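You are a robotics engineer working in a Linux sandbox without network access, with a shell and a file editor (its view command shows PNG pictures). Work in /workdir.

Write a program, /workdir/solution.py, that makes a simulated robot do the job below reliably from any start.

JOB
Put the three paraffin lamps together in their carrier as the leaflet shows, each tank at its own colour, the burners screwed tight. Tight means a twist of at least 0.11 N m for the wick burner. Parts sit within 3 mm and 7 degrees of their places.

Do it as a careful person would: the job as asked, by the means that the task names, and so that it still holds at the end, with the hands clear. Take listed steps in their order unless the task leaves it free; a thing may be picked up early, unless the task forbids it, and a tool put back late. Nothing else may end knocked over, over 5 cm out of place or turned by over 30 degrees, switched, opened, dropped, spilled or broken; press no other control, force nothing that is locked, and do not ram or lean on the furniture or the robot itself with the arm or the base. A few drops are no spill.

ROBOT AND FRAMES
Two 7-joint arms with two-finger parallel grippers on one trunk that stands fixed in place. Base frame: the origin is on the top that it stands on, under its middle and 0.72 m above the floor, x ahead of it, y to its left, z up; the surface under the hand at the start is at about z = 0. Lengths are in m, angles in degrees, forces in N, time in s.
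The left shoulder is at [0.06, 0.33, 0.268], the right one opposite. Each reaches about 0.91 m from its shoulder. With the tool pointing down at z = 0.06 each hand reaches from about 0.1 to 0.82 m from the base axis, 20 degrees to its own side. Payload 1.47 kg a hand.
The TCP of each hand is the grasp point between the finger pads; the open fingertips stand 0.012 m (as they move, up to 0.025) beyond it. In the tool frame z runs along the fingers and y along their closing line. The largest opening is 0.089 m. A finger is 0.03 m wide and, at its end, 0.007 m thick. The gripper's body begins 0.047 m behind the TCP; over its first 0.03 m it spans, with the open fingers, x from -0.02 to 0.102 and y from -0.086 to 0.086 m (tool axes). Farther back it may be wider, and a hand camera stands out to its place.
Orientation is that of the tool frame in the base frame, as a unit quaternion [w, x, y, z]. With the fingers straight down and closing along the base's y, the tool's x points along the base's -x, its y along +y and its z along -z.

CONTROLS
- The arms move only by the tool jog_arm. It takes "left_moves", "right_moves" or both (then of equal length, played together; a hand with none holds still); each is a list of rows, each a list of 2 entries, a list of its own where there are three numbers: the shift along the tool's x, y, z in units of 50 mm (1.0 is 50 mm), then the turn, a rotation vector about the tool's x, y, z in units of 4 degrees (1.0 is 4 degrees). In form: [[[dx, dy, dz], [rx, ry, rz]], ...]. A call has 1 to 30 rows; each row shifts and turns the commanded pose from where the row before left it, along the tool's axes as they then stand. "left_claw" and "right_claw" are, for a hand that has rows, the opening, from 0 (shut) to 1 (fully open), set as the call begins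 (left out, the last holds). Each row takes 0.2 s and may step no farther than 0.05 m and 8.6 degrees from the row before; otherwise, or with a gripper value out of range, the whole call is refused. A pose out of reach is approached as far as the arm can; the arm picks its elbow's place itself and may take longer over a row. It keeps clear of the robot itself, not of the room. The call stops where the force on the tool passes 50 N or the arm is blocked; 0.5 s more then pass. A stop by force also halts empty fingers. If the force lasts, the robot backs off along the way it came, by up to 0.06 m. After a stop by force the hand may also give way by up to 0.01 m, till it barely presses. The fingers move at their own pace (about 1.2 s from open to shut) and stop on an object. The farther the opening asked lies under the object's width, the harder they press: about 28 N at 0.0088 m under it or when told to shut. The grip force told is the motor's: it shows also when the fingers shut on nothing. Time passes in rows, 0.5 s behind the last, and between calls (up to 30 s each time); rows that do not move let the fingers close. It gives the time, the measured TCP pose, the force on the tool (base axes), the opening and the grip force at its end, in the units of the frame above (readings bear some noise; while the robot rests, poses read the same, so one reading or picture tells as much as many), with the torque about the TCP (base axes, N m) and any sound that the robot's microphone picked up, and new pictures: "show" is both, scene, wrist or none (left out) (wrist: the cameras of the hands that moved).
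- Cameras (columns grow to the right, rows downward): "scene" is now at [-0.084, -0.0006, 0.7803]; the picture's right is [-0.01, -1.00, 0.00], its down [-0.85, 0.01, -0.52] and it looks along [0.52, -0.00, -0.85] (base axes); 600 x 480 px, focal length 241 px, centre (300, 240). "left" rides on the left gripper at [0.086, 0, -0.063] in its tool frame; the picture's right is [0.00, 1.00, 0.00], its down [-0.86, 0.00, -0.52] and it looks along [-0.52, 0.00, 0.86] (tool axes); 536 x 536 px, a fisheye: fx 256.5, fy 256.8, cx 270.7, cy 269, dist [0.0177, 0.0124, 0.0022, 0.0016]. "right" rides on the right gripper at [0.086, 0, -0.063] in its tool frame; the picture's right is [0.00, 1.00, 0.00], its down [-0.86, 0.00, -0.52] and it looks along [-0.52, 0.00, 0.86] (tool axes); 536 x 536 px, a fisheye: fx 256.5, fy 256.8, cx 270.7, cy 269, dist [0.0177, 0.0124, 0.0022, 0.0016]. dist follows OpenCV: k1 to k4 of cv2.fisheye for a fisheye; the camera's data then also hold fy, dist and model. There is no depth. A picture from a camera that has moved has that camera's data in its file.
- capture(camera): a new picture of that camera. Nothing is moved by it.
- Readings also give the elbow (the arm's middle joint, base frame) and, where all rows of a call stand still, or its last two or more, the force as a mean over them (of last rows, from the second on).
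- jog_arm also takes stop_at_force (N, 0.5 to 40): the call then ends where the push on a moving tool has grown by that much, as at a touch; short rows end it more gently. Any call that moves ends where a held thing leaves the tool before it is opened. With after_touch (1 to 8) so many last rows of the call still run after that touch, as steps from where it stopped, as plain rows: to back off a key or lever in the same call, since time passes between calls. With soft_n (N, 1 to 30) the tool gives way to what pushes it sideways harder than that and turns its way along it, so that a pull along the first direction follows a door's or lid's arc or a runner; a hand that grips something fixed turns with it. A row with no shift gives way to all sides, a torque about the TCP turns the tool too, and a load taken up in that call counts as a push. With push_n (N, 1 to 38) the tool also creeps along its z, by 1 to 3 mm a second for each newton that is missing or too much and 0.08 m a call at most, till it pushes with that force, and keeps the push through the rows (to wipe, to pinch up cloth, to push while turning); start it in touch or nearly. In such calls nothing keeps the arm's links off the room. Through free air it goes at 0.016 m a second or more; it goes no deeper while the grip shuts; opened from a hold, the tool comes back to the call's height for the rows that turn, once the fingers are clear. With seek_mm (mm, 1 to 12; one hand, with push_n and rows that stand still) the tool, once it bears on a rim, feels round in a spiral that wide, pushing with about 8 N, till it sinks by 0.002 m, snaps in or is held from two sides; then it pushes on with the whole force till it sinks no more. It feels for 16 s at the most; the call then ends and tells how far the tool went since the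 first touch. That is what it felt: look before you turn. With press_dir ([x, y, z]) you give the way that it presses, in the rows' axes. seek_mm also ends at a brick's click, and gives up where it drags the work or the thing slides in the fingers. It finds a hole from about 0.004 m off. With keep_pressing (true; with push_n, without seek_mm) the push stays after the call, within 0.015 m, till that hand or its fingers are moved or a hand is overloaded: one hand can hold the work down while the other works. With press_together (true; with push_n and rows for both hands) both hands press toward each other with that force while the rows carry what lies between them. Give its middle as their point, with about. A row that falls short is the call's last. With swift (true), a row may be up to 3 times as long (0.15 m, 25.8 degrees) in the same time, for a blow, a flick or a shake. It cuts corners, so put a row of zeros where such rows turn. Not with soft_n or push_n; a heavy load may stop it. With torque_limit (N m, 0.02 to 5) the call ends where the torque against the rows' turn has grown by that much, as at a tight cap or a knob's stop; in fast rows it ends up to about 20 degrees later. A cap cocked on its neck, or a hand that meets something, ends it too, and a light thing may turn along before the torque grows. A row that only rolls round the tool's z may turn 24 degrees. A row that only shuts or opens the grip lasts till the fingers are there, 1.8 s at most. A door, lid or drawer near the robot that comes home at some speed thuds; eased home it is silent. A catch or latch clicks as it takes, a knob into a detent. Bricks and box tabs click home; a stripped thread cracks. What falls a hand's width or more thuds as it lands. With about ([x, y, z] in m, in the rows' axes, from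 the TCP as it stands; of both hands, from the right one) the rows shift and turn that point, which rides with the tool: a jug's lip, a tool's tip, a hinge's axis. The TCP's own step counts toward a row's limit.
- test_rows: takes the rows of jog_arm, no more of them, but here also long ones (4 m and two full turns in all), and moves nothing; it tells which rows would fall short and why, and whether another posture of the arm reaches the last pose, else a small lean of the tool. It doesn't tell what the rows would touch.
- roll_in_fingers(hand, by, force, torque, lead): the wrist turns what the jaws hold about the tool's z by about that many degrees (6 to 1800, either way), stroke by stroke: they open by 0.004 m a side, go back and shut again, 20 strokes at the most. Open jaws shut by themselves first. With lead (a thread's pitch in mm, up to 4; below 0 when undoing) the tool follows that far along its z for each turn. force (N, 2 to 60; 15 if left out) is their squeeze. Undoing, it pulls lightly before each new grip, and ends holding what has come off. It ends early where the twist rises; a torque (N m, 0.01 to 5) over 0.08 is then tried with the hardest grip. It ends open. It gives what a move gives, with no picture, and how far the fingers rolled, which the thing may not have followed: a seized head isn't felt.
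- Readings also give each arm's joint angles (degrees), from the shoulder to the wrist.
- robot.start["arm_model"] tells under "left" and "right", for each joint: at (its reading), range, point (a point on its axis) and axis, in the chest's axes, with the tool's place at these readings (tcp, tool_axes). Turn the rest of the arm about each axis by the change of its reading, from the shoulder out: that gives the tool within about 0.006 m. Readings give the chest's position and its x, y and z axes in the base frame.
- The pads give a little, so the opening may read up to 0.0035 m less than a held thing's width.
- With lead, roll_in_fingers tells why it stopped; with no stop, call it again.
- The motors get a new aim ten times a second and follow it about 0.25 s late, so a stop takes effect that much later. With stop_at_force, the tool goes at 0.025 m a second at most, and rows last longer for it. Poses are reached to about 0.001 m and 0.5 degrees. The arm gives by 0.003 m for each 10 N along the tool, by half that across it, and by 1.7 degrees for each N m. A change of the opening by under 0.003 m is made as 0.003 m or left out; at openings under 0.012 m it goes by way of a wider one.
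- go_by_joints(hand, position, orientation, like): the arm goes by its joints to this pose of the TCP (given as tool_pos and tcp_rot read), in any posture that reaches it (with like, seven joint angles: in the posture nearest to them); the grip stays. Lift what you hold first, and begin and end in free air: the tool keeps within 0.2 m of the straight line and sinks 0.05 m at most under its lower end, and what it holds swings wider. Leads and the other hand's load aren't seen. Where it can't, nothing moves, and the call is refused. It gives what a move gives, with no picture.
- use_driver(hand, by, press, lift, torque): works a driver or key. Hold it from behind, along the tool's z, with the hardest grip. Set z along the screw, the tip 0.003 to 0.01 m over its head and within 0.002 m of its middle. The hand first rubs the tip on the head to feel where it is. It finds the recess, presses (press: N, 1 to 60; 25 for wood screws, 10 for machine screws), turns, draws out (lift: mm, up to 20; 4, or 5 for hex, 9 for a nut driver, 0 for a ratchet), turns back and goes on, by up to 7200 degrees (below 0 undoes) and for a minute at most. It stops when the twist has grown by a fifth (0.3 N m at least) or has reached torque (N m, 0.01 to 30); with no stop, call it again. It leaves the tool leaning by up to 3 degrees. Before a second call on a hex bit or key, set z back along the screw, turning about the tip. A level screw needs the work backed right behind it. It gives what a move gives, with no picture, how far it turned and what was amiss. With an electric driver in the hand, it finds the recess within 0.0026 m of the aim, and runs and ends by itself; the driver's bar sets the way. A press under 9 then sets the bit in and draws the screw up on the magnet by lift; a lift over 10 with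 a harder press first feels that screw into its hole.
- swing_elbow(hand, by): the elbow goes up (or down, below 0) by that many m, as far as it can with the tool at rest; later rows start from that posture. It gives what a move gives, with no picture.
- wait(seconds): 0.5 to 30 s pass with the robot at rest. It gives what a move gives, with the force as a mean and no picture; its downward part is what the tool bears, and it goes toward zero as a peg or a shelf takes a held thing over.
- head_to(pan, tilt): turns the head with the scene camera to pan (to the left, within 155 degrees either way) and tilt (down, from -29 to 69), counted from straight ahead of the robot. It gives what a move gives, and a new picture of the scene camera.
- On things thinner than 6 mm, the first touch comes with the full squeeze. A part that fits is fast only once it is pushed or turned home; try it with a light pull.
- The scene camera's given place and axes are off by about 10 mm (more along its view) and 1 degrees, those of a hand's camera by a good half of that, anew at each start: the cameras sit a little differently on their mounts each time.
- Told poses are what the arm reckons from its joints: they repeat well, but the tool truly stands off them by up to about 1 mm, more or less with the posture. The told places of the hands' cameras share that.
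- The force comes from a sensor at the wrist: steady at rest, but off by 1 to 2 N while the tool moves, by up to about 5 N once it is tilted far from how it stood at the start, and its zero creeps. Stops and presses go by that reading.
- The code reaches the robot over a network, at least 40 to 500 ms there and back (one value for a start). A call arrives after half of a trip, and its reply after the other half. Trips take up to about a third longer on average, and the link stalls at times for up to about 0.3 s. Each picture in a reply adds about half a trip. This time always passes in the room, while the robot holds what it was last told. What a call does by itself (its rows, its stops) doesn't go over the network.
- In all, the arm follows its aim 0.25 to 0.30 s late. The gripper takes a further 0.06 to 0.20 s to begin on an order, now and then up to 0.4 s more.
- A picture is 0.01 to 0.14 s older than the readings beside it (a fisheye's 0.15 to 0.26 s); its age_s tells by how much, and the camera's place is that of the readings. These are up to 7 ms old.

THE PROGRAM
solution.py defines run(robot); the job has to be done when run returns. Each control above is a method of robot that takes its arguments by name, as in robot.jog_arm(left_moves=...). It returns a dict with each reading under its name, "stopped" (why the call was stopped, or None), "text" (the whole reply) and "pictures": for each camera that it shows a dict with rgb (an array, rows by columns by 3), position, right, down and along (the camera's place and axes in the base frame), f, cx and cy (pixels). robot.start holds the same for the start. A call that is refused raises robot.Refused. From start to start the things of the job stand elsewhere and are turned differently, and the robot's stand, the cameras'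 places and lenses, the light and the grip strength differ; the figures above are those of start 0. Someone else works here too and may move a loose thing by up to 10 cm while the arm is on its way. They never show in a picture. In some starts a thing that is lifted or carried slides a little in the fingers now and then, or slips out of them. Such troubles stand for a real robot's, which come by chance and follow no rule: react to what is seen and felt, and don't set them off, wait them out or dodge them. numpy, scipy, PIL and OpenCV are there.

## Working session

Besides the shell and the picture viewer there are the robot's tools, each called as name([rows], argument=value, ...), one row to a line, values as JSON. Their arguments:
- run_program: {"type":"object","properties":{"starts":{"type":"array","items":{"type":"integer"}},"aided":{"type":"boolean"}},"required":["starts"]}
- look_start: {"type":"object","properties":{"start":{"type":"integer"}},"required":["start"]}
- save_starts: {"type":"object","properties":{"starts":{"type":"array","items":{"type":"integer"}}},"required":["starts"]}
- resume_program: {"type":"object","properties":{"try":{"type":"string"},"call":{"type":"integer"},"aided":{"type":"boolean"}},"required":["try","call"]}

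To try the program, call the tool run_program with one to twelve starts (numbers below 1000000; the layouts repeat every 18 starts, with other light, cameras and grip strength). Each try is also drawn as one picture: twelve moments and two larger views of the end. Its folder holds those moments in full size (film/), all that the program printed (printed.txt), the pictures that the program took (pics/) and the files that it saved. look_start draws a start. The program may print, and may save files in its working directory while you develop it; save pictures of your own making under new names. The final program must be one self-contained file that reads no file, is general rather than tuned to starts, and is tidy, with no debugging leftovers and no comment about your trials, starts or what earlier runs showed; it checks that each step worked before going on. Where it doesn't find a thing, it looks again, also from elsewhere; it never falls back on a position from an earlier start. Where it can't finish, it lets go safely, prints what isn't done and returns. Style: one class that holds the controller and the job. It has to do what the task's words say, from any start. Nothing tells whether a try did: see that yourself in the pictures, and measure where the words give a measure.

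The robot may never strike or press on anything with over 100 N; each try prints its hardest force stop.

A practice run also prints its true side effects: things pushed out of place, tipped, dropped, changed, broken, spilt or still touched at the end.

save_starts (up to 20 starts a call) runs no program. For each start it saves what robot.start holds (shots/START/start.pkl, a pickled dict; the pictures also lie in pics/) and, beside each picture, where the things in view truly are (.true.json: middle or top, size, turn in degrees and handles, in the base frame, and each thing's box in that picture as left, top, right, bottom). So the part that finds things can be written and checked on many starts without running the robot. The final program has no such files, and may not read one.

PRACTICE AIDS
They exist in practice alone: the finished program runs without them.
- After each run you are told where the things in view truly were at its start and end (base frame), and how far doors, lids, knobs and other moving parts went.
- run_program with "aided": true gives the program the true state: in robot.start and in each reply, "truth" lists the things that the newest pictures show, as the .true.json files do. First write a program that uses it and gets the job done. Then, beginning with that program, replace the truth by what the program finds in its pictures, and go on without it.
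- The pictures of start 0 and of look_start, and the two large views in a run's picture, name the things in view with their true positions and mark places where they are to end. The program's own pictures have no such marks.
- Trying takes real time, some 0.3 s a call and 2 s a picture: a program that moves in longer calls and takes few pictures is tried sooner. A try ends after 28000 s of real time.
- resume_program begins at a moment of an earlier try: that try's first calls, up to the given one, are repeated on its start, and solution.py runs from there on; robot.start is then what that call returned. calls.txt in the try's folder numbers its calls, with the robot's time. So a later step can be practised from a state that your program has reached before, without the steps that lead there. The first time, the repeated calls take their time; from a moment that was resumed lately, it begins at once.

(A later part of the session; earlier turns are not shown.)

```bash
cd /workdir; cat src/d_vision.py
```

```text
    # Seeing

    def make_view(self, hand, picture):
        """A wrist picture with its camera, its colour maps and how far it sees past the robot itself."""
        told = shift(*picture["position"])
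        told[:3, :3] = Rotation.from_matrix(np.array([picture["right"], picture["down"], picture["along"]]).T).as_matrix()
        rgb = np.ascontiguousarray(picture["rgb"], np.uint8)
        view = Record(hand=hand, told=told, pose=told @ self.correction[hand], tool=told @ invert(CAMERA_MOUNT),
                      lens=np.r_[picture["dist"][::-1], 1], focal=np.array([picture["f"], picture["fy"]]),
                      centre=np.array([picture["cx"], picture["cy"]]), rgb=rgb, maps=colour_maps(rgb),
                      robot=np.vstack([self.robot_balls(h, self.joints(h)) for h in HANDS]))
        self.shade(view)
        return view

    @staticmethod
    def shade(view):
        rows, columns = view.rgb.shape[:2]
        view.coverage = None
        view.range = np.zeros((rows, columns), np.float32)
        cv2.circle(view.range, (columns // 2, rows // 2), int(0.53 * columns), 9.0, -1)
        view.range[:5] = view.range[-5:] = view.range[:, :5] = view.range[:, -5:] = 0
        offsets, radii = view.robot[:, :3] - view.pose[:3, 3], view.robot[:, 3]
        lengths = np.linalg.norm(offsets, axis=1)
        across = unit(np.cross(offsets, view.pose[:3, 0]))
        around = np.linspace(0, 2 * np.pi, 16, endpoint=False)[:, None, None]
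        rims = offsets + 1.2 * radii[:, None] * (np.cos(around) * across + np.sin(around) * np.cross(unit(offsets), across))
        pixels = project(view, rims + view.pose[:3, 3]).round().astype(np.int32)
        shown = (lengths > 1.5 * radii) & (angle(offsets, view.pose[:3, 2]) < 85)
        for i in sorted(np.flatnonzero(shown), key=lambda i: -lengths[i]):
            cv2.fillConvexPoly(view.range, pixels[:, i].copy(), float(lengths[i]))

    def is_visible(self, view, points, without=()):
        """Which points a view shows, past the robot and the other things."""
        eye = view.pose[:3, 3]
        lengths, rays = np.linalg.norm(points - eye, axis=1), unit(points - eye)
        column, row = np.clip(project(view, points).round().astype(int), 0, len(view.range) - 1).T
        visible = lengths < view.range[row, column]
        for thing in self.things:
            if thing.kind != "room" and not any(thing is other for other in without):
                away = thing.pose[:3, 3] - eye
                near = np.flatnonzero(visible & (away @ away - (rays @ away) ** 2 < mesh(thing.kind).radius ** 2))
                if len(near):
                    hits = depths(thing.kind, -away @ thing.pose[:3, :3], rays[near] @ thing.pose[:3, :3])
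                    visible[near] = hits.min(1) > lengths[near] - 0.002
        return visible

    def borders(self, thing, pose, views, reach):
        """For each view, the visible outline of a thing at this pose and the borders found near it."""
        for view in views:
            points, outward, colours = outline(thing.kind, apply(invert(pose), view.pose[:3, 3]))
            points, outward = apply(pose, points), outward @ pose[:3, :3].T
            seen = self.is_visible(view, points, [thing]) if len(points) else []
            if np.sum(seen) > 5:
                points, outward, colours = points[seen], outward[seen], colours[seen]
                yield view, points, outward, colours, *find_borders(view, points, outward, colours, reach)

    def likeness(self, thing, pose, views, missed=20.0, granted=0.0):
        """The share of a thing's visible outline that the views bear out, with so many points missed or granted before."""
        found, total = granted, missed + granted
        for *_, colours, offsets, clear, _ in self.borders(thing, pose, views, 0.002):
            faint = colours == COLOURS.index("glass")
            found += np.sum(clear * np.exp(-(offsets / np.where(faint, 4, 1.3)) ** 2) * np.where(faint, 0.5, 1))
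            total += np.sum(np.where(faint, 0.5, 1))
        return found / total

    def fit(self, thing, pose, views, spread, reaches, pivot=None, calibrate=None):
        """Refine a pose until the thing's outline lies on the borders in the views.

        The spread tells how far the pose may be off, in millimetres along and degrees about the axes of the pivot.
        With a hand to calibrate, the place of its camera is refined along with it. The last unknown is a common
        swelling of the outline, so that blur isn't taken for nearness.
        """
        if pivot is None:
            pivot = shift(*apply(pose, UP * LOOKS[thing.kind].middle) if thing.kind in LOOKS else pose[:3, 3])
        prior = np.r_[np.multiply(spread, np.repeat([0.001, np.pi / 180], 3)), np.repeat([0.008, 0.012], 3), 0.5] ** -2.0
        first, moved = invert(pivot) @ pose, np.zeros(13)
        for reach in reaches:
            rows = []
            for view, points, outward, colours, offsets, clear, pixel in self.borders(thing, pose, views, reach / 1000):
                slopes = [np.c_[outward @ frame[:3, :3], np.cross(points - frame[:3, 3], outward) @ frame[:3, :3]]
                          for frame in (shift(*(pivot[:3, :3] @ moved[:3])) @ pivot, view.pose)]
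                noise = pixel * np.where(colours == COLOURS.index("glass"), 5, 1)
                rows.append(np.c_[slopes[0], slopes[1] * -float(view.hand == calibrate), pixel, offsets * pixel, clear, noise])
            if not rows:
                break
            rows = np.vstack(rows)
            slopes, (misses, clear, noise), step = rows[:, :13], rows[:, 13:].T, np.zeros(13)
            for tolerance in (0.5, 0.3, 0.15):
                outlier = (misses - slopes @ step) / (tolerance * reach / 1000 + 0.4 * noise)
                weighted = slopes.T * clear / (3 * noise * (1 + outlier ** 2)) ** 2
                step = np.linalg.solve(weighted @ slopes + np.diag(prior), weighted @ misses - prior * moved)
            moved[:12] += step[:12]
            pose = pivot @ nudge(moved) @ first
            if calibrate:
                self.correction[calibrate] = self.correction[calibrate] @ nudge(step[6:])
                for view in views:
                    view.pose = view.told @ self.correction[view.hand]
        return pose

    def best_fit(self, thing, poses, views, spread, reach=10):
        """The likeness and the refined pose of the best of several guesses."""
        for keep, reaches in ((5, (reach, 0.7 * reach)), (2, (5, 4, 3)), (1, (2, 1.5, 1))):
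            poses = [self.fit(thing, pose, views, spread, reaches) for pose in poses]
            poses = sorted(poses, key=lambda pose: -self.likeness(thing, pose, views, 150 * len(views)))[:keep]
        return self.likeness(thing, poses[0], views), poses[0]

    def views_of(self, point, views, count=3):
        """The nearest views that show a point."""
        def remoteness(view):
            probes = np.asarray(point) + 0.02 * np.array([[1, 0, 0], [0, 1, 0], [-1, 0, 0], [0, -1, 0]])
            fixed = [thing for thing in self.things if thing.kind not in ("leaflet", "stand")]
            return np.linalg.norm(point - view.pose[:3, 3]) + 0.3 * np.sum(~self.is_visible(view, probes, fixed))
        ranked = sorted(((remoteness(view), i) for i, view in enumerate(views)))
        return [views[i] for far, i in ranked[:count] if far < 0.9]

    def from_above(self, views, colour, height):
        """How much of a colour the views see at one height over each cell of the floor plan, and how well they see it."""
        points = np.dstack([FLOOR_PLAN, np.full(FLOOR_PLAN.shape[:2], height)])
        total, weights = np.zeros((2, *points.shape[:2]), np.float32)
        for view in views:
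            if view.coverage is None:
                eye, coarse = view.pose[:3, 3], (points * [1, 1, 0] + 0.03 * UP)[1::3, 1::3]
                small = [thing for thing in self.things if thing.kind not in ("leaflet", "stand")]
                seen = self.is_visible(view, coarse.reshape(-1, 3), small).reshape(coarse.shape[:2])
                seen &= self.on_table(eye + (coarse - eye) * eye[2] / (eye[2] - 0.03))
                view.coverage = seen * (1 + (np.linalg.norm(coarse - eye, axis=2) / 0.35) ** 2) ** -3
            weight = cv2.resize(view.coverage, points.shape[1::-1])
            total += weight * sample(view.maps[COLOURS.index(colour)], project(view, points))
            weights += weight
        return total / (weights + 1e-6), ramp(weights, 0.003, 0.02)

    def on_table(self, points):
        if self.room.pose is None:
            return np.ones(points.shape[:-1], bool)
        return np.all(np.abs(apply(invert(self.room.pose), points)[..., :2] - [0.05, 0]) < [0.395, 0.595], -1)

    def find_carrier(self, views):
        """The carrier's pose from its three coloured strips, or None."""
        found = []
        for view in views:
            plans = [np.multiply(*self.from_above([view], paint, 0.0285)) for paint in PAINTS]
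            scores = np.array([sum(np.minimum(patch_mean(plan, (-0.052, -0.034), (y - 0.029, y + 0.029), yaw), 0.5)
                                   - patch_mean(plan, (-0.07, -0.016), (y - 0.04, y + 0.04), yaw)
                                   for plan, y in zip(plans, POCKETS.values())) for yaw in range(-40, 41, 8)])
            yaw, *cell = np.unravel_index(scores.argmax(), scores.shape)
            guess = shift(*FLOOR_PLAN[tuple(cell)]) @ turn("z", 8 * yaw - 40)
            likeness, pose = self.best_fit(self.carrier, [guess], [view], [10, 10, 0.3, 0.1, 0.1, 5])
            if likeness > 0.25 and scores.max() > 0.35:
                found.append((np.linalg.norm(pose[:3, 3] - view.pose[:3, 3]) - likeness, pose))
        return min(found, key=lambda pair: pair[0])[1] if found else None

    def find_board(self, kind, views):
        """The rack or the rail, by the reddish hue of the board that it stands on. It is looked for on its side."""
        hue, seen = self.from_above(views, "board", 0.008)
        local = apply(invert(self.room.pose), np.dstack([FLOOR_PLAN, 0 * hue]))
        plan = seen * np.clip(hue - np.median(hue[seen > 0.5]) - 0.05, -0.06, 0.06)
        plan *= local[..., 1] * (1 if kind == "rack" else -1) > 0.15
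        board, yaws = SHAPES[kind][0], heading(self.room.pose[:3, 0]) + np.arange(-30, 31, 3)
        scores = np.array([patch_mean(plan, *(board.pose[:2, 3, None] + np.outer(board.half[:2], [-1, 1])), yaw) for yaw in yaws])
        yaw, *cell = np.unravel_index(scores.argmax(), scores.shape)
        thing = Record(kind=kind, pose=shift(*FLOOR_PLAN[tuple(cell)]) @ turn("z", yaws[yaw]))
        close = self.views_of(apply(thing.pose, [0, 0.05, 0.04]), views, 5)
        thing.likeness, thing.pose = self.best_fit(thing, [thing.pose], close, [10, 10, 0.1, 0.1, 0.1, 5], 15)
        return thing

    def ground(self, spot):
        """The height of the table, board or carrier under a spot."""
        eye = np.r_[spot[:2], 1.0]
        return max(1 - depths(t.kind, apply(invert(t.pose), eye), -t.pose[2:3, :3]).min()
                   for t in self.things if t.kind in ("room", "carrier", "rack", "rail"))

    def identify(self, part, poses, views):
        """Give a part the likeliest of some poses, squared up where it stands upright or lies flat."""
        part.likeness, pose = self.best_fit(part, poses, views, [8, 8, 4, 8, 8, 15])
        is_round, reaches = len(spins(part.kind)) > 2, (3, 2, 1.5, 1)
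        if part.kind == "reflector" and abs(pose[2, 0]) > 0.993:
            spot = apply(pose, UP * LOOKS[part.kind].middle)
            pose = max(resting_poses(part.kind, spot[:2], self.ground(spot)), key=lambda flat: flat[:3, 2] @ pose[:3, 2])
            pose = self.fit(part, pose, views, [3, 3, 0.01, 0.01, 0.01, 20], (12, 8, 5, *reaches))
        elif tilt(pose) < 4:
            pose = shift(*pose[:3, 3]) if is_round else level(pose)
            pose = self.fit(part, pose, views, [3, 3, 2, 0.01, 0.01, 0.01 if is_round else 3], reaches)
        elif is_round:
            pose = pose @ turn("z", heading(pose[2, :2]))
        part.pose = pose
        return part

    def identify_in_slot(self, part, views):
        """Measure a reflector in the rail. It can tip a little there, and the rail may have been shifted."""
        foot = level(part.pose)
        kept = self.fit(part, foot, views, [1, 1, 0.1, 0.1, 1.5, 1], (4, 3, 2, 1.5, 1), foot)
        shifted = self.fit(part, foot, views, [6, 6, 0.1, 0.1, 1.5, 3], (16, 12, 9, 6, 4, 3, 2, 1.5, 1), foot)
        fits = [(self.likeness(part, pose, views), pose) for pose in (kept, shifted)]
        part.likeness, part.pose = fits[int(fits[0][0] < 0.72 * fits[1][0])]
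        return part

    def is_tipped(self, seat, view):
        """Whether the bright edge of a seated reflector, seen from straight above, lies off to the front or the back."""
        shine = 255 * cv2.GaussianBlur(ramp(ridges(view.rgb.min(2).astype(np.float32), 13), 25, 120), (0, 0), 1.3)
        around = np.radians(np.arange(-60, 61, 4))
        edge, leans = 0.0261 * np.c_[0 * around, np.sin(around), np.cos(around)] + 0.0665 * UP, np.arange(-6, 7)
        bright = sample(shine, project(view, [apply(seat @ turn("y", lean), edge) for lean in leans])).mean(1)
        return bright[np.abs(leans) > 2].max() > 2 * bright[np.abs(leans) < 2].max() + 0.04

    def blobs(self, kind, views, count):
        """Points where the views show a patch of about the size and colour of a part."""
        look, spots = LOOKS[kind], []
        for height in {"burner": (0.022, 0.055), "reflector": (0.004,)}.get(kind, (0.7 * look.middle + 0.005,)):
            plan, seen = self.from_above(views, look.colour, height)
            if kind in ("chimney", "reflector"):
                tinted = [s for t in self.things if t.kind in ("carrier", "leaflet") for s in placed(t.pose, SHAPES[t.kind])]
                seen *= distance(np.dstack([FLOOR_PLAN, 0 * plan + 0.01]), tinted) > 0.012
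                for other in self.things:
                    if family(other.kind) in ("tank", "burner"):
                        seen *= np.linalg.norm(FLOOR_PLAN - middle(other)[:2], axis=2) > 0.018 + 1.7 * LOOKS[other.kind].size
            near, wide = [ndimage.gaussian_filter(plan * seen, size) / (ndimage.gaussian_filter(seen, size) + 1e-6)
                          for size in (look.size / CELL, 2.5 * look.size / CELL)]
            spots += [np.r_[spot, height] for spot in peaks(seen * (near - wide - 0.01), count, 0.02)]
        return spots

    def find_parts(self, kind, views, count):
        """Parts of a kind that the views show and that aren't known yet, the likeliest first."""
        found, others = [], [thing for thing in self.things if thing.kind in LOOKS]
        for spot in self.blobs(kind, views, count):
            close = self.views_of(spot, views)
            if close and all(np.linalg.norm(middle(other)[:2] - spot[:2]) > 0.015 for other in others):
                racked, ground = spot[2] > 0.05, self.ground(spot)
                grounds = [0.011] * racked + [0.004] * (not racked) + [ground] * (ground > 0.02)
                poses = [pose for ground in grounds for pose in resting_poses(kind, spot[:2], ground)
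                         if kind != "burner" or (tilt(pose) < 4) == (ground == 0.011)]
                found.append(self.identify(Record(kind=kind, tries=0), poses, close))
                if kind == "chimney" and tilt(found[-1].pose) > 45:
                    found[-1].likeness -= 0.25
        if kind == "reflector":
            found += [self.identify_in_slot(part, self.views_of(middle(part), views)) for part in self.slotted_reflectors()]
        found.sort(key=lambda part: -part.likeness)
        return [part for i, part in enumerate(found) if part.likeness > LOOKS[kind].enough
                and all(np.linalg.norm(middle(part) - middle(other)) > 0.025 for other in found[:i] + others)]

    def slotted_reflectors(self):
        return [Record(kind="reflector", pose=self.rail.pose @ shift(x, 0, 0.008), tries=0) for x in SLOTS]
```

```bash
cd /workdir; cat src/e_job.py src/f_plan.py
```

```text
    # Looking around

    def look(self, hand, opening=None):
        """A view from where the hand is, once it has come to rest."""
        reply = self.set_opening(hand, 0 if self.held[hand] else opening, show="wrist")
        view = self.make_view(hand, reply["pictures"][hand])
        if self.held[hand]:
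            self.held[hand].pose = view.tool @ self.held[hand].grip
        return view

    def look_from(self, hand, poses, penalties=0.0, margin=0.012):
        """A list with the view from the most convenient of some tool poses, empty if none can be reached."""
        return [] if self.go_to_best(hand, poses, penalties, margin) is None else [self.look(hand)]

    def look_at(self, hand, point, away, eyes):
        """The same for a view of a point, from another side than the given eyes."""
        ways = [(yaw, pitch) for yaw in range(0, 360, 30) for pitch in (0, -20, 20)]
        poses = [shift(*point) @ turn("z", yaw) @ DOWNWARD @ turn("y", pitch) @ shift(-0.01, 0, -away) for yaw, pitch in ways]
        penalties = [abs(pitch) / 10 + sum(30 * np.exp(-(angle((pose @ CAMERA_MOUNT)[:3, 3] - point, eye - point) / 22) ** 2)
                                           for eye in eyes) for pose, (_, pitch) in zip(poses, ways)]
        return self.look_from(hand, poses, np.array(penalties))

    def overlook(self, hand, offset=0.0):
        """Views of the hand's side of the table from high up."""
        side, views = 1 if hand == "left" else -1, []
        for x, y, yaw in ((0.02, 0.3, 90), (0.25, 0.38, 0), (0.1, 0.33, -90), (-0.02, 0.42, 180)):
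            station = self.room.pose @ shift(x + offset, side * (y - offset), 0.29)
            views += self.look_from(hand, [station @ turn("z", side * yaw + more) @ DOWNWARD @ turn("y", pitch)
                                           for more in (0, -30, 30) for pitch in (0, 12)], margin=0.02)
        return views

    def locate_carrier(self, hand, views):
        """Find the carrier in these views, or else from high up."""
        for y in (0.0, 0.15, -0.15, 0.3, -0.3, None):
            pose = self.find_carrier(views)
            if pose is not None:
                return level(pose)
            if y is not None:
                views = self.look_from(hand, [shift(0.25, y, 0.33) @ turn("z", yaw) @ DOWNWARD for yaw in (0, 30, -30)])
        raise Stuck("the carrier can't be found")

    def calibrate(self, hand, views):
        """Look at the carrier's strips from all sides, and refine the camera's place with these and the given views."""
        close = []
        for yaws, back in (((0, 20, -20), (0.02, 0, 0.13)), ((90, 70, 110), (0, 0, 0.11)),
                           ((180, 150, -150), (0.04, 0, 0.11)), ((-90, -70, -110), (0, 0, 0.11))):
            close += self.look_from(hand, [self.carrier.pose @ shift(-0.043, 0, 0.028) @ turn("z", yaw) @ DOWNWARD
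                                           @ shift(*-np.array(back)) for yaw in yaws])
        self.carrier.pose = self.fit(self.carrier, self.carrier.pose, close + views, [10, 10, 0.01, 0.01, 0.01, 3],
                                     (30, 20, 12, 8, 5, 3, 2, 1, 1), calibrate=hand)
        for view in views:
            self.shade(view)
        return self.likeness(self.carrier, self.carrier.pose, close) > 0.55

    def survey(self):
        """Find the carrier, calibrate both cameras on it, and find what else is on the table."""
        views = [self.make_view(hand, self.robot.start["pictures"][hand]) for hand in HANDS]
        for hand in HANDS:
            if self.tool(hand)[2, 3] < 0.32:
                self.rise(hand, 0.33 - self.tool(hand)[2, 3])
        self.room.pose = self.carrier.pose = self.locate_carrier("left", views)
        leaflet = Record(kind="leaflet", pose=self.room.pose @ shift(0.133))
        self.things += [self.room, self.carrier, leaflet]
        for hand in ("right", "left"):
            for _ in range(3):
                views += self.overlook(hand)
                views += self.look_from(hand, [self.carrier.pose @ shift(-0.043, 0, 0.028) @ turn("z", yaw) @ DOWNWARD
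                                               @ turn("y", 15) @ shift(-0.03, 0, -0.27) for yaw in (0, 20, -20)])
                if self.calibrate(hand, [view for view in views if view.hand == hand]):
                    break
                self.correction[hand], views = np.eye(4), [view for view in views if view.hand != hand]
                self.carrier.pose = self.locate_carrier(hand, [])
            else:
                raise Stuck(f"the {hand} camera can't be calibrated")
            self.room.pose, leaflet.pose = self.carrier.pose, self.carrier.pose @ shift(0.133)
        leaflet.pose = self.best_fit(leaflet, [leaflet.pose], views, [10, 10, 0.1, 0.1, 2, 3], 15)[1]
        rack, self.rail = self.find_board("rack", views), self.find_board("rail", views)
        self.things += [rack, self.rail, *self.slotted_reflectors()]
        self.take_stock(views)
        self.unexplored = False

    def missing(self):
        """How many parts of each kind have no known whereabouts."""
        counts = {kind: sum(p.kind == kind for p in self.places) - sum(t.kind == kind for t in self.things) for kind in LOOKS}
        return {kind: count for kind, count in counts.items() if count > 0}

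    def take_stock(self, views):
        for kind, count in self.missing().items():
            self.things += self.find_parts(kind, views, 3 + count)[:count]

    def forget(self, part):
        self.things = [thing for thing in self.things if thing is not part]

    def search(self, hand, around=None):
        """Look for the missing parts: around a point first, then over the whole table."""
        views, self.unexplored = [], True
        for _ in range(0 if around is None else 4):
            views += self.look_at(hand, np.r_[around[:2], 0.02], 0.2, [view.pose[:3, 3] for view in views])
            if len(views) > 1:
                self.take_stock(views)
            if not self.missing():
                break
        for looker, offset in itertools.product((hand, OTHER[hand]), (0.05, -0.1)):
            if self.missing():
                views = views[-4:] + self.overlook(looker, offset)
                self.take_stock(views)
        self.unexplored = False

    def loose_parts(self):
        taken = [place.part for place in self.places] + list(self.held.values())
        return [thing for thing in self.things if thing.kind in LOOKS and not any(thing is part for part in taken)]

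    def has_gone(self, thing, view):
        pose = self.fit(thing, thing.pose, [view], [3, 3, 1, 2, 2, 3], (5, 3, 2))
        return self.likeness(thing, pose, [view], missed=0, granted=20) < 0.3

    def inspect(self, part, views):
        """Measure a part in close views and check on its neighbours. What is no longer in its place is looked for."""
        spot = middle(part)
        if part.kind == "reflector" and tilt(part.pose) < 10:
            self.identify_in_slot(part, views)
        else:
            self.identify(part, [part.pose, *resting_poses(part.kind, spot[:2], self.ground(spot))], views)
        there = part.likeness > 0.8 * LOOKS[part.kind].enough and (part.kind == "reflector" or not self.has_gone(part, views[-1]))
        gone = [other for other in self.loose_parts() if other is not part and other.kind != "reflector"
                and np.linalg.norm(middle(other) - spot) < 0.17 and self.has_gone(other, views[-1])]
        for thing in gone + ([] if there else [part]):
            self.forget(thing)
        if gone or not there:
            self.search(views[-1].hand, middle(gone[0]) if there else spot)
        return there and not gone

    # Seats

    def place(self, step, paint):
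        return next(place for place in self.places if (place.step, place.paint) == (step, paint))

    def base(self, place):
        return self.carrier if place.step == "tank" else self.place("tank", place.paint).part

    def seat(self, place):
        return level(self.base(place).pose) @ shift(y=POCKETS[place.paint] * (place.step == "tank")) @ STEPS[place.step].seat

    def relocate(self, thing, pose):
        """Note a thing's new pose, and with it that of all that sits on it."""
        for place in self.places:
            if place.part and self.base(place) is thing:
                self.relocate(place.part, pose @ invert(thing.pose) @ place.part.pose)
        thing.pose = pose

    def measure_base(self, place, view):
        """Refine where the seat's base stands. Tells whether it is about where it was."""
        if self.has_gone(self.carrier, view):
            self.relocate(self.carrier, self.locate_carrier(view.hand, [view]))
            return False
        base = self.base(place)
        self.relocate(base, self.fit(base, base.pose, [view], [2, 2, 0.05, 0.01, 0.01, 1], (5, 3, 2, 1.5, 1, 1)))
        return True

    # Planning

    def hands_for(self, part):
        """Both hands, the nearer one first unless only the other is at work."""
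        leftward = middle(part)[1] - self.room.pose[1, 3] + 0.15 * (int(self.is_parked("right")) - int(self.is_parked("left")))
        return HANDS if leftward > 0 else HANDS[::-1]

    def rate_taking(self, hand, part, tools, width):
        """The postures in which to hover before taking a part at each of these tool poses, and the costs."""
        paths = [[tool @ shift(z=-HOVER), tool @ shift(z=-0.02), tool, shift(z=0.05) @ tool] for tool in tools]
        balls = np.vstack([gripper_balls(width + SPARE), gripper_balls(width)])
        postures, costs = self.rate(hand, paths, balls, self.surroundings(hand, [part]))
        for miss in self.misses:
            costs += 6 * np.exp(-np.sum(((np.array(tools) - miss) * [3, 3, 3, 30]) ** 2, (1, 2)))
        return postures[:, 0], costs

    def rate_setting(self, hand, part, grip, width, goals, entry):
        """The same for setting a held part down at each goal and each of its spins, with the tool poses."""
        tools = [goal @ spin @ grip for goal in goals for spin in spins(part.kind)]
        balls = np.vstack([gripper_balls(width + SPARE), gripper_balls(width)])
        paths = [[shift(z=entry + 0.02) @ tool, shift(z=0.003 * (tilt(goals[0]) > 45)) @ tool] for tool in tools]
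        postures, costs = self.rate(hand, paths, balls, self.surroundings(hand, [part]), 0.0005)
        return postures[:, 0], costs, tools

    def stopovers(self, hand, part, lean):
        """Resting poses with this lean, on the bare table near a part, from which the hand can take it more easily."""
        spots = FLOOR_PLAN[::14, ::14].reshape(-1, 2)
        over = np.c_[spots, np.full(len(spots), 0.065)]
        room, reach = distance(over, self.solids([part, self.room])), np.linalg.norm(spots - self.arms[hand].points[1, :2], axis=1)
        costs = np.linalg.norm(spots - middle(part)[:2], axis=1) + 2 * np.abs(reach - 0.38) - 6 * room
        inside = np.all([self.on_table(over + edge) for edge in 0.08 * np.r_[np.eye(3), -np.eye(3)]], 0)
        goals = [pose for i in [i for i in np.argsort(costs) if room[i] > 0.066 and inside[i]][:6]
                 for pose in resting_poses(part.kind, spots[i], 0) if abs(tilt(pose) - lean) < 1]
        if not goals:
            return []
        way, pitch = HOLDS[family(part.kind)][part.kind == "reflector"], max(lean - 40, 0)
        options = [grip for signed in {pitch, -pitch} for bite in way.bites[:2]
                   for grip in grips(part.kind, way, signed, bite)[::3]]
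        costs = self.rate_taking(hand, part, [goal @ grip for goal in goals for grip in options], way.width)[1]
        costs = costs.reshape(len(goals), -1).min(1)
        return [goals[i] for i in np.argsort(costs)[:4] if np.isfinite(costs[i])]

    def plan_with(self, hand, part, goals, final, steepest=180):
        """The cheapest way for a hand to take a part so that it can be set at one of the goals."""
        step, best, lying = STEPS[family(part.kind)], Record(cost=np.inf), tilt(part.pose) > 30
        choices = [(abs(pitch) / 12 + way.cost + 2.5 * (bite != BITES[0])
                    + 3 * (part.kind == "burner" and bool(pitch or bite[1])), way, pitch, bite)
                   for way in HOLDS[family(part.kind)] for pitch in range(-140, 141, 10) for bite in way.bites
                   if abs(pitch) <= min(way.pitches[not final], steepest) and (lying or bite == BITES[0])]
        for penalty, way, pitch, bite in sorted(choices, key=lambda choice: choice[0]):
            if best.cost < penalty + 4.5 or not goals:
                break
            options = grips(part.kind, way, pitch, bite)
            postures, costs = self.rate_taking(hand, part, [part.pose @ grip for grip in options], way.width)
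            for i in np.argsort(costs)[:1 if step.spins > 2 else 2]:
                if penalty + costs[i] + 1 < best.cost:
                    cost = penalty + costs[i] + self.rate_setting(hand, part, options[i], way.width, goals, step.entry)[1].min()
                    if cost < best.cost:
                        best = Record(cost=cost, hand=hand, grip=options[i], way=way, pitch=pitch, goals=goals, final=final,
                                      posture=postures[i], hover=part.pose @ options[i] @ shift(z=-HOVER))
        return best

    def plan(self, part, place, hands):
        """How to take a part to its seat or, where that can't be done in one go, to a stopover. None if there is no way."""
        leans = [lean for lean in LOOKS[part.kind].tilts[:2] if lean or part.kind != "burner"]
        for lean in [None] * (place is not None) + leans:
            best = Record(cost=np.inf)
            for hand in hands:
                if best.cost > 11:
                    goals = [self.seat(place)] if lean is None else self.stopovers(hand, part, lean)
                    plan = self.plan_with(hand, part, goals, lean is None)
                    plan.cost += 3 * (hand != hands[0])
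                    best = min(best, plan, key=lambda plan: plan.cost)
            if np.isfinite(best.cost):
                return best
        return None

    def plan_push(self, hand, part):
        """The cheapest stroke of a hand's shut fingers that shoves a part toward free table."""
        centre, others, paths, penalties = middle(part), self.solids([part, self.room]), [], []
        height = max(centre[2] - 0.004, corners(part)[:, 2].min() + 0.003)
        for yaw in range(0, 360, 20):
            frame = shift(*centre[:2], height) @ turn("z", yaw)
            track = apply(frame, [(x, 0, 0.01) for x in (0, 0.015, 0.03, 0.045, 0.06)])
            room, behind = distance(track, others), apply(invert(frame), corners(part))[:, 0].min() - 0.012
            if room.min() > min(room[0] - 0.003, 0.03) and self.on_table(apply(frame, [0.13, 0, 0])):
                for back, aside, roll in itertools.product((0, 25), (0, -30, 30), (90, -90)):
                    tool = (frame @ shift(behind, 0, 0.007 * bool(aside)) @ turn("y", -back) @ turn("x", aside)
                            @ turn("z", roll) @ DOWNWARD @ shift(z=-fingertip(0)))
                    paths.append([tool @ shift(z=-HOVER), tool, shift(*0.06 * frame[:3, 0]) @ tool])
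                    penalties.append((back + abs(aside)) / 20 - 100 * room[-1])
        if not paths:
            return Record(cost=np.inf)
        postures, costs = self.rate(hand, paths, gripper_balls(0), self.surroundings(hand, [part]))
        best = np.argmin(costs + penalties)
        return Record(cost=costs[best] + penalties[best], hand=hand, posture=postures[best, 0], path=paths[best])
```

```bash
cd /workdir; cat src/g_job.py
```

```text
    # Handling

    def push_aside(self, part):
        """Shove a part that can't be taken as it lies, and find it again."""
        plan = min((self.plan_push(hand, part) for hand in HANDS), key=lambda plan: plan.cost)
        if not (np.isfinite(plan.cost) and self.park(OTHER[plan.hand])):
            return
        self.set_opening(plan.hand, 0)
        if self.travel(plan.hand, plan.posture):
            if self.glide(plan.hand, *plan.path[:2], stop_at_force=6):
                self.glide(plan.hand, plan.path[2], stop_at_force=6)
            self.glide(plan.hand, self.tool(plan.hand) @ shift(z=-HOVER))
            self.forget(part)
            self.search(plan.hand, middle(part) + (plan.path[2] - plan.path[1])[:3, 3])

    def approach(self, part, place):
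        """Measure a part from two sides and bring an open hand over it. Gives the plan for it, or None."""
        hands, views = self.hands_for(part), []
        plan, target = self.plan(part, place, hands), np.r_[middle(part)[:2], corners(part)[:, 2].max()]
        if plan is None:
            for _ in range(2):
                views += self.look_at(hands[0], target, 0.12, [view.pose[:3, 3] for view in views])
            if views and not self.inspect(part, views):
                return None
            plan = self.plan(part, place, hands)
        if plan is None or part.tries > 4 and tilt(part.pose) > 30:
            return self.push_aside(part)
        hand = plan.hand
        if not self.park(OTHER[hand]):
            return None
        views = self.look_at(hand, target, 0.07, [(plan.hover @ CAMERA_MOUNT)[:3, 3]])
        for _ in range(3):
            if not self.travel(hand, plan.posture):
                self.misses.append(part.pose @ plan.grip)
                return None
            views.append(self.look(hand, plan.way.width + SPARE))
            plan = self.inspect(part, views[-2:]) and self.plan(part, place, (hand,))
            if not plan:
                return None
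            if (np.abs(plan.posture - self.joints(hand)).max() < 0.5 and abs(self.opening(hand) - plan.way.width - SPARE) < 0.004
                    and np.linalg.norm((plan.hover - self.tool(hand))[:3, 3]) < 0.015):
                return plan
        return None

    def grasp(self, part, plan):
        """Go down on a part and shut the fingers. If they don't find it, they open and come back."""
        hand, width, goal = plan.hand, plan.way.width, part.pose @ plan.grip
        self.glide(hand, goal @ shift(z=0.01 - HOVER), shift(z=-plan.way.press) @ goal, stop_at_force=8)
        if np.linalg.norm((self.tool(hand) - goal)[:3, 3]) < 0.003 + plan.way.press:
            self.set_opening(hand, 0)
            if abs(self.opening(hand) - width) < min(0.004, 0.5 * width):
                miss = invert(self.tool(hand)) @ goal
                pitch = Rotation.from_matrix(miss[:3, :3]).as_rotvec()[1]
                part.grip = nudge([miss[0, 3], 0, miss[2, 3], 0, pitch, 0]) @ invert(plan.grip)
                part.width, self.held[hand] = self.opening(hand), part
                return True
            self.set_opening(hand, width + SPARE)
        self.glide(hand, plan.hover)
        self.misses.append(goal)
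        return False

    def is_holding(self, hand):
        """Whether the part is still between the fingers. A stop may have halted them, so then they are told again to shut."""
        if self.reading["stopped"]:
            self.set_opening(hand, 0)
        return self.opening(hand) > 0.5 * self.held[hand].width

    def has_lost(self, hand):
        """Whether the part has left the fingers. If so, it is looked for."""
        if self.is_holding(hand):
            return False
        self.forget(self.held[hand])
        self.held[hand] = None
        self.set_opening(hand, 0.06)
        self.search(hand, self.tool(hand)[:3, 3])
        return True

    def release(self, hand):
        """Open the fingers and go straight up."""
        part, self.held[hand] = self.held[hand], None
        part.pose = self.tool(hand) @ part.grip
        if self.opening(hand) < part.width + 0.006:
            self.set_opening(hand, part.width + SPARE)
        self.rise(hand, HOVER)

    def carry(self, hand, goals, entry):
        """Take the held part to hover over one of the goals. Gives the goal that it hovers over, or None."""
        part = self.held[hand]
        foot = (self.tool(hand) @ part.grip)[2, 3]
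        self.rise(hand, max(0.05, goals[0][2, 3] + entry + 0.025 - foot))
        postures, costs, tools = self.rate_setting(hand, part, invert(part.grip), part.width, goals, entry)
        for i in np.argsort(costs)[:4]:
            if self.is_holding(hand) and np.isfinite(costs[i]) and self.travel(hand, postures[i]):
                return tools[i] @ part.grip
        return None

    def measure_held(self, view):
        """Refine how the part sits in the fingers, where it may have slid."""
        part = self.held[view.hand]
        pose = self.fit(part, part.pose, [view], [3, 0.3, 3, 0.05, 0.4, 0.3], (7, 5, 3, 2, 1.5, 1), view.tool @ shift(z=0.015))
        if part.width > 0.005 and self.likeness(part, pose, [view]) > 0.15:
            part.pose, part.grip = pose, invert(view.tool) @ pose

    def lower(self, hand, goal, entry, push):
        """Let the held part slowly down until it touches. Gives how far it then stands above the goal, or None."""
        part = self.held[hand]
        tool = goal @ invert(part.grip)
        self.glide(hand, shift(z=entry + 0.007) @ tool)
        if self.glide(hand, shift(z=entry + 0.005) @ tool, shift(z=-0.008) @ tool, step=0.0013, stop_at_force=push):
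            return None
        return (self.tool(hand) @ part.grip)[2, 3] - goal[2, 3]

    def insert(self, hand, place, spin):
        """Set the held part into its seat, looking again and shifting a little whenever it lands on the rim."""
        step, part = STEPS[place.step], self.held[hand]
        stride = (0.0012, 0.0035, 0) if part.kind == "reflector" else (0.001, 0.001, 0)
        for x, y in ((0, 0), (0, 0), (0, 1), (0, -1), (1, 0), (-1, 0), (0, 2), (0, -2), (2, 0), (-2, 0)):
            view = self.look(hand)
            if not (self.is_holding(hand) and self.measure_base(place, view)):
                return False
            self.measure_held(view)
            gap = self.lower(hand, self.seat(place) @ shift(*np.multiply(stride, (x, y, 0))) @ spin, step.entry, step.push)
            if gap is not None and gap < step.slack:
                return self.is_holding(hand)
            self.rise(hand, self.seat(place)[2, 3] + step.entry + 0.015 - (self.tool(hand) @ part.grip)[2, 3])
        return False

    def screw(self, hand, place):
        """Turn the held burner until it is tight. If it binds too early it isn't on its thread, and is turned back."""
        for _ in range(4):
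            reply = self.command("roll_in_fingers", hand=hand, by=1500, force=20, torque=TIGHTENING, lead=2.0)
            place.turned += reply["fingers rolled"]
            if "rose to the torque" in reply["text"]:
                if place.turned > THREAD_DEGREES:
                    return True
                self.command("roll_in_fingers", hand=hand, by=-place.turned - 90, force=20, lead=-2.0)
                place.turned = 0.0
        return False

    def is_seated(self, place, part, view):
        """Whether a part that has been let go sits in its seat. It is measured anew if it doesn't seem to."""
        seat = self.seat(place)
        spin = max(spins(part.kind), key=lambda spin: (seat @ spin)[:3, 0] @ part.pose[:3, 0])
        part.pose = self.fit(part, seat @ spin, [view], [1.5, 1.5, 0.3, 0.5, 0.5, 1], (4, 3, 2, 1.5, 1))
        if is_at(part, seat) and not self.has_gone(part, view):
            return True
        views = [view] + self.look_at(view.hand, middle(part), 0.1, [view.pose[:3, 3]])
        return self.inspect(part, views) and self.measure_base(place, views[-1]) and is_at(part, self.seat(place))

    def finish(self, hand, place):
        """Let go of a part that has gone into its seat. A burner is screwed down first if the hand is square over it."""
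        part, seat = self.held[hand], self.seat(place)
        if part.kind == "burner":
            over = invert(seat) @ self.tool(hand)
            square = np.linalg.norm(over[:2, 3]) < 0.002 and over[2, 3] < 0.066 and angle(over[:3, 2], -UP) < 2
            place.done = square and self.screw(hand, place)
        self.release(hand)
        if part.kind in ("burner", "reflector"):
            place.part, part.pose = part, seat
            place.done = place.done or part.kind == "reflector"
        elif self.is_seated(place, part, self.look(hand)):
            place.part, place.done = part, True

    def put_down(self, hand, goals):
        """Set the held part down at one of the goals, or else right below the hand."""
        part = self.held[hand]
        goal = self.carry(hand, goals, 0.03) if goals else None
        if self.has_lost(hand):
            return
        self.measure_held(self.look(hand))
        if goal is None:
            goal = shift(z=self.ground(middle(part)) - corners(part)[:, 2].min()) @ part.pose
        self.lower(hand, goal, 0.03 if part.kind in ("burner", "reflector") else 0.005, 4)
        self.release(hand)

    # The job

    def install(self, part, place):
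        """One try at bringing a part into its place, or at least nearer to that. Without a place it is set aside."""
        plan = self.approach(part, place)
        if plan is None or not self.grasp(part, plan):
            return
        hand, origin = plan.hand, part.pose
        if not plan.final:
            return self.put_down(hand, plan.goals)
        for _ in range(2):
            goal = self.carry(hand, [self.seat(place)], STEPS[place.step].entry)
            if goal is not None and self.insert(hand, place, invert(self.seat(place)) @ goal):
                return self.finish(hand, place)
            if self.has_lost(hand):
                return
        self.put_down(hand, [origin])

    def retake(self, place):
        """Take a seated part again from above: a burner to screw it down, a reflector by its top to set it upright."""
        part, is_burner = place.part, place.step == "burner"
        place.retakes += 1
        part.pose = self.seat(place) @ shift(z=0.003 if is_burner else 0.018)
        for hand in self.hands_for(part):
            plan = self.plan_with(hand, part, [part.pose], True, 0 if is_burner else 20)
            if np.isfinite(plan.cost) and self.park(OTHER[hand]) and self.travel(hand, plan.posture):
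                view = self.look(hand, plan.way.width + SPARE * (1 if is_burner else 2.3))
                if self.measure_base(place, view) and self.grasp(part, plan):
                    self.finish(hand, place)
                return

    def review_reflectors(self):
        """Look down on each reflector. One that has tipped is to be set upright, for which its chimney has to come off."""
        for place in self.places:
            if place.step == "reflector" and place.retakes < 3:
                eye = self.seat(place) @ shift(z=0.25)
                poses = [eye @ turn("z", yaw) @ DOWNWARD @ turn("y", pitch) @ shift(*-CAMERA_MOUNT[:3, 3])
                         for yaw in range(0, 360, 30) for pitch in (0, 20)]
                for view in self.look_from(self.hands_for(place.part)[0], poses):
                    if self.measure_base(place, view) and self.is_tipped(self.seat(place), view):
                        place.done = False
                        self.take_off(self.place("chimney", place.paint))

    def take_off(self, place):
        """Set a seated part aside."""
        part, place.part, place.done = place.part, None, False
        for _ in range(3):
            if any(part is other for other in self.loose_parts()) and is_at(part, self.seat(place), 0.01):
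                self.install(part, None)

    def do_step(self, step):
        """Fill the three places of a step."""
        for _ in range(18):
            places = [place for place in self.places if place.step == step and not place.done]
            pairs = [(part, place) for part in self.loose_parts() for place in places if place.kind == part.kind]
            seated = [place for place in places if place.part]
            if not places:
                return
            if seated and seated[0].retakes < 4:
                self.retake(seated[0])
            elif seated:
                seated[0].done = step == "reflector"
            elif pairs:
                part, place = min(pairs, key=lambda pair: self.urgency(*pair))
                part.tries += 1
                self.install(part, place)
            else:
                self.search("left" if step in ("tank", "burner") else "right")
                if all(family(part.kind) != step for part in self.loose_parts()):
                    raise Stuck(f"a {step} can't be found")
        if any(place.step == step and not place.done for place in self.places):
            raise Stuck(f"a {step} can't be put in")

    def urgency(self, part, place):
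        """A rank for taking this part to this place next, the lowest first: tall parts, and places far from the parts."""
        if is_at(part, self.seat(place), 0.01, 20):
            return part.tries - 3
        leftward = middle(part)[1] - self.room.pose[1, 3]
        return part.tries + np.sign(leftward) * POCKETS[place.paint] - corners(part)[:, 2].max() + 0.1 * abs(leftward)

    def undone(self):
        return [place for place in self.places if not place.done]

    def run(self):
        try:
            self.survey()
            while self.undone():
                step = self.undone()[0].step
                self.do_step(step)
                if step in ("reflector", "chimney"):
                    self.review_reflectors()
        except (Stuck, self.robot.Refused) as problem:
            print("Giving up:", problem)
        for hand in HANDS:
            if self.held[hand]:
                self.put_down(hand, [])
            self.park(hand)
        left = [f"{place.step} of the {place.paint} lamp" for place in self.undone()]
        print("Not done: " + ", ".join(left) if left else "The three lamps are put together.")
```

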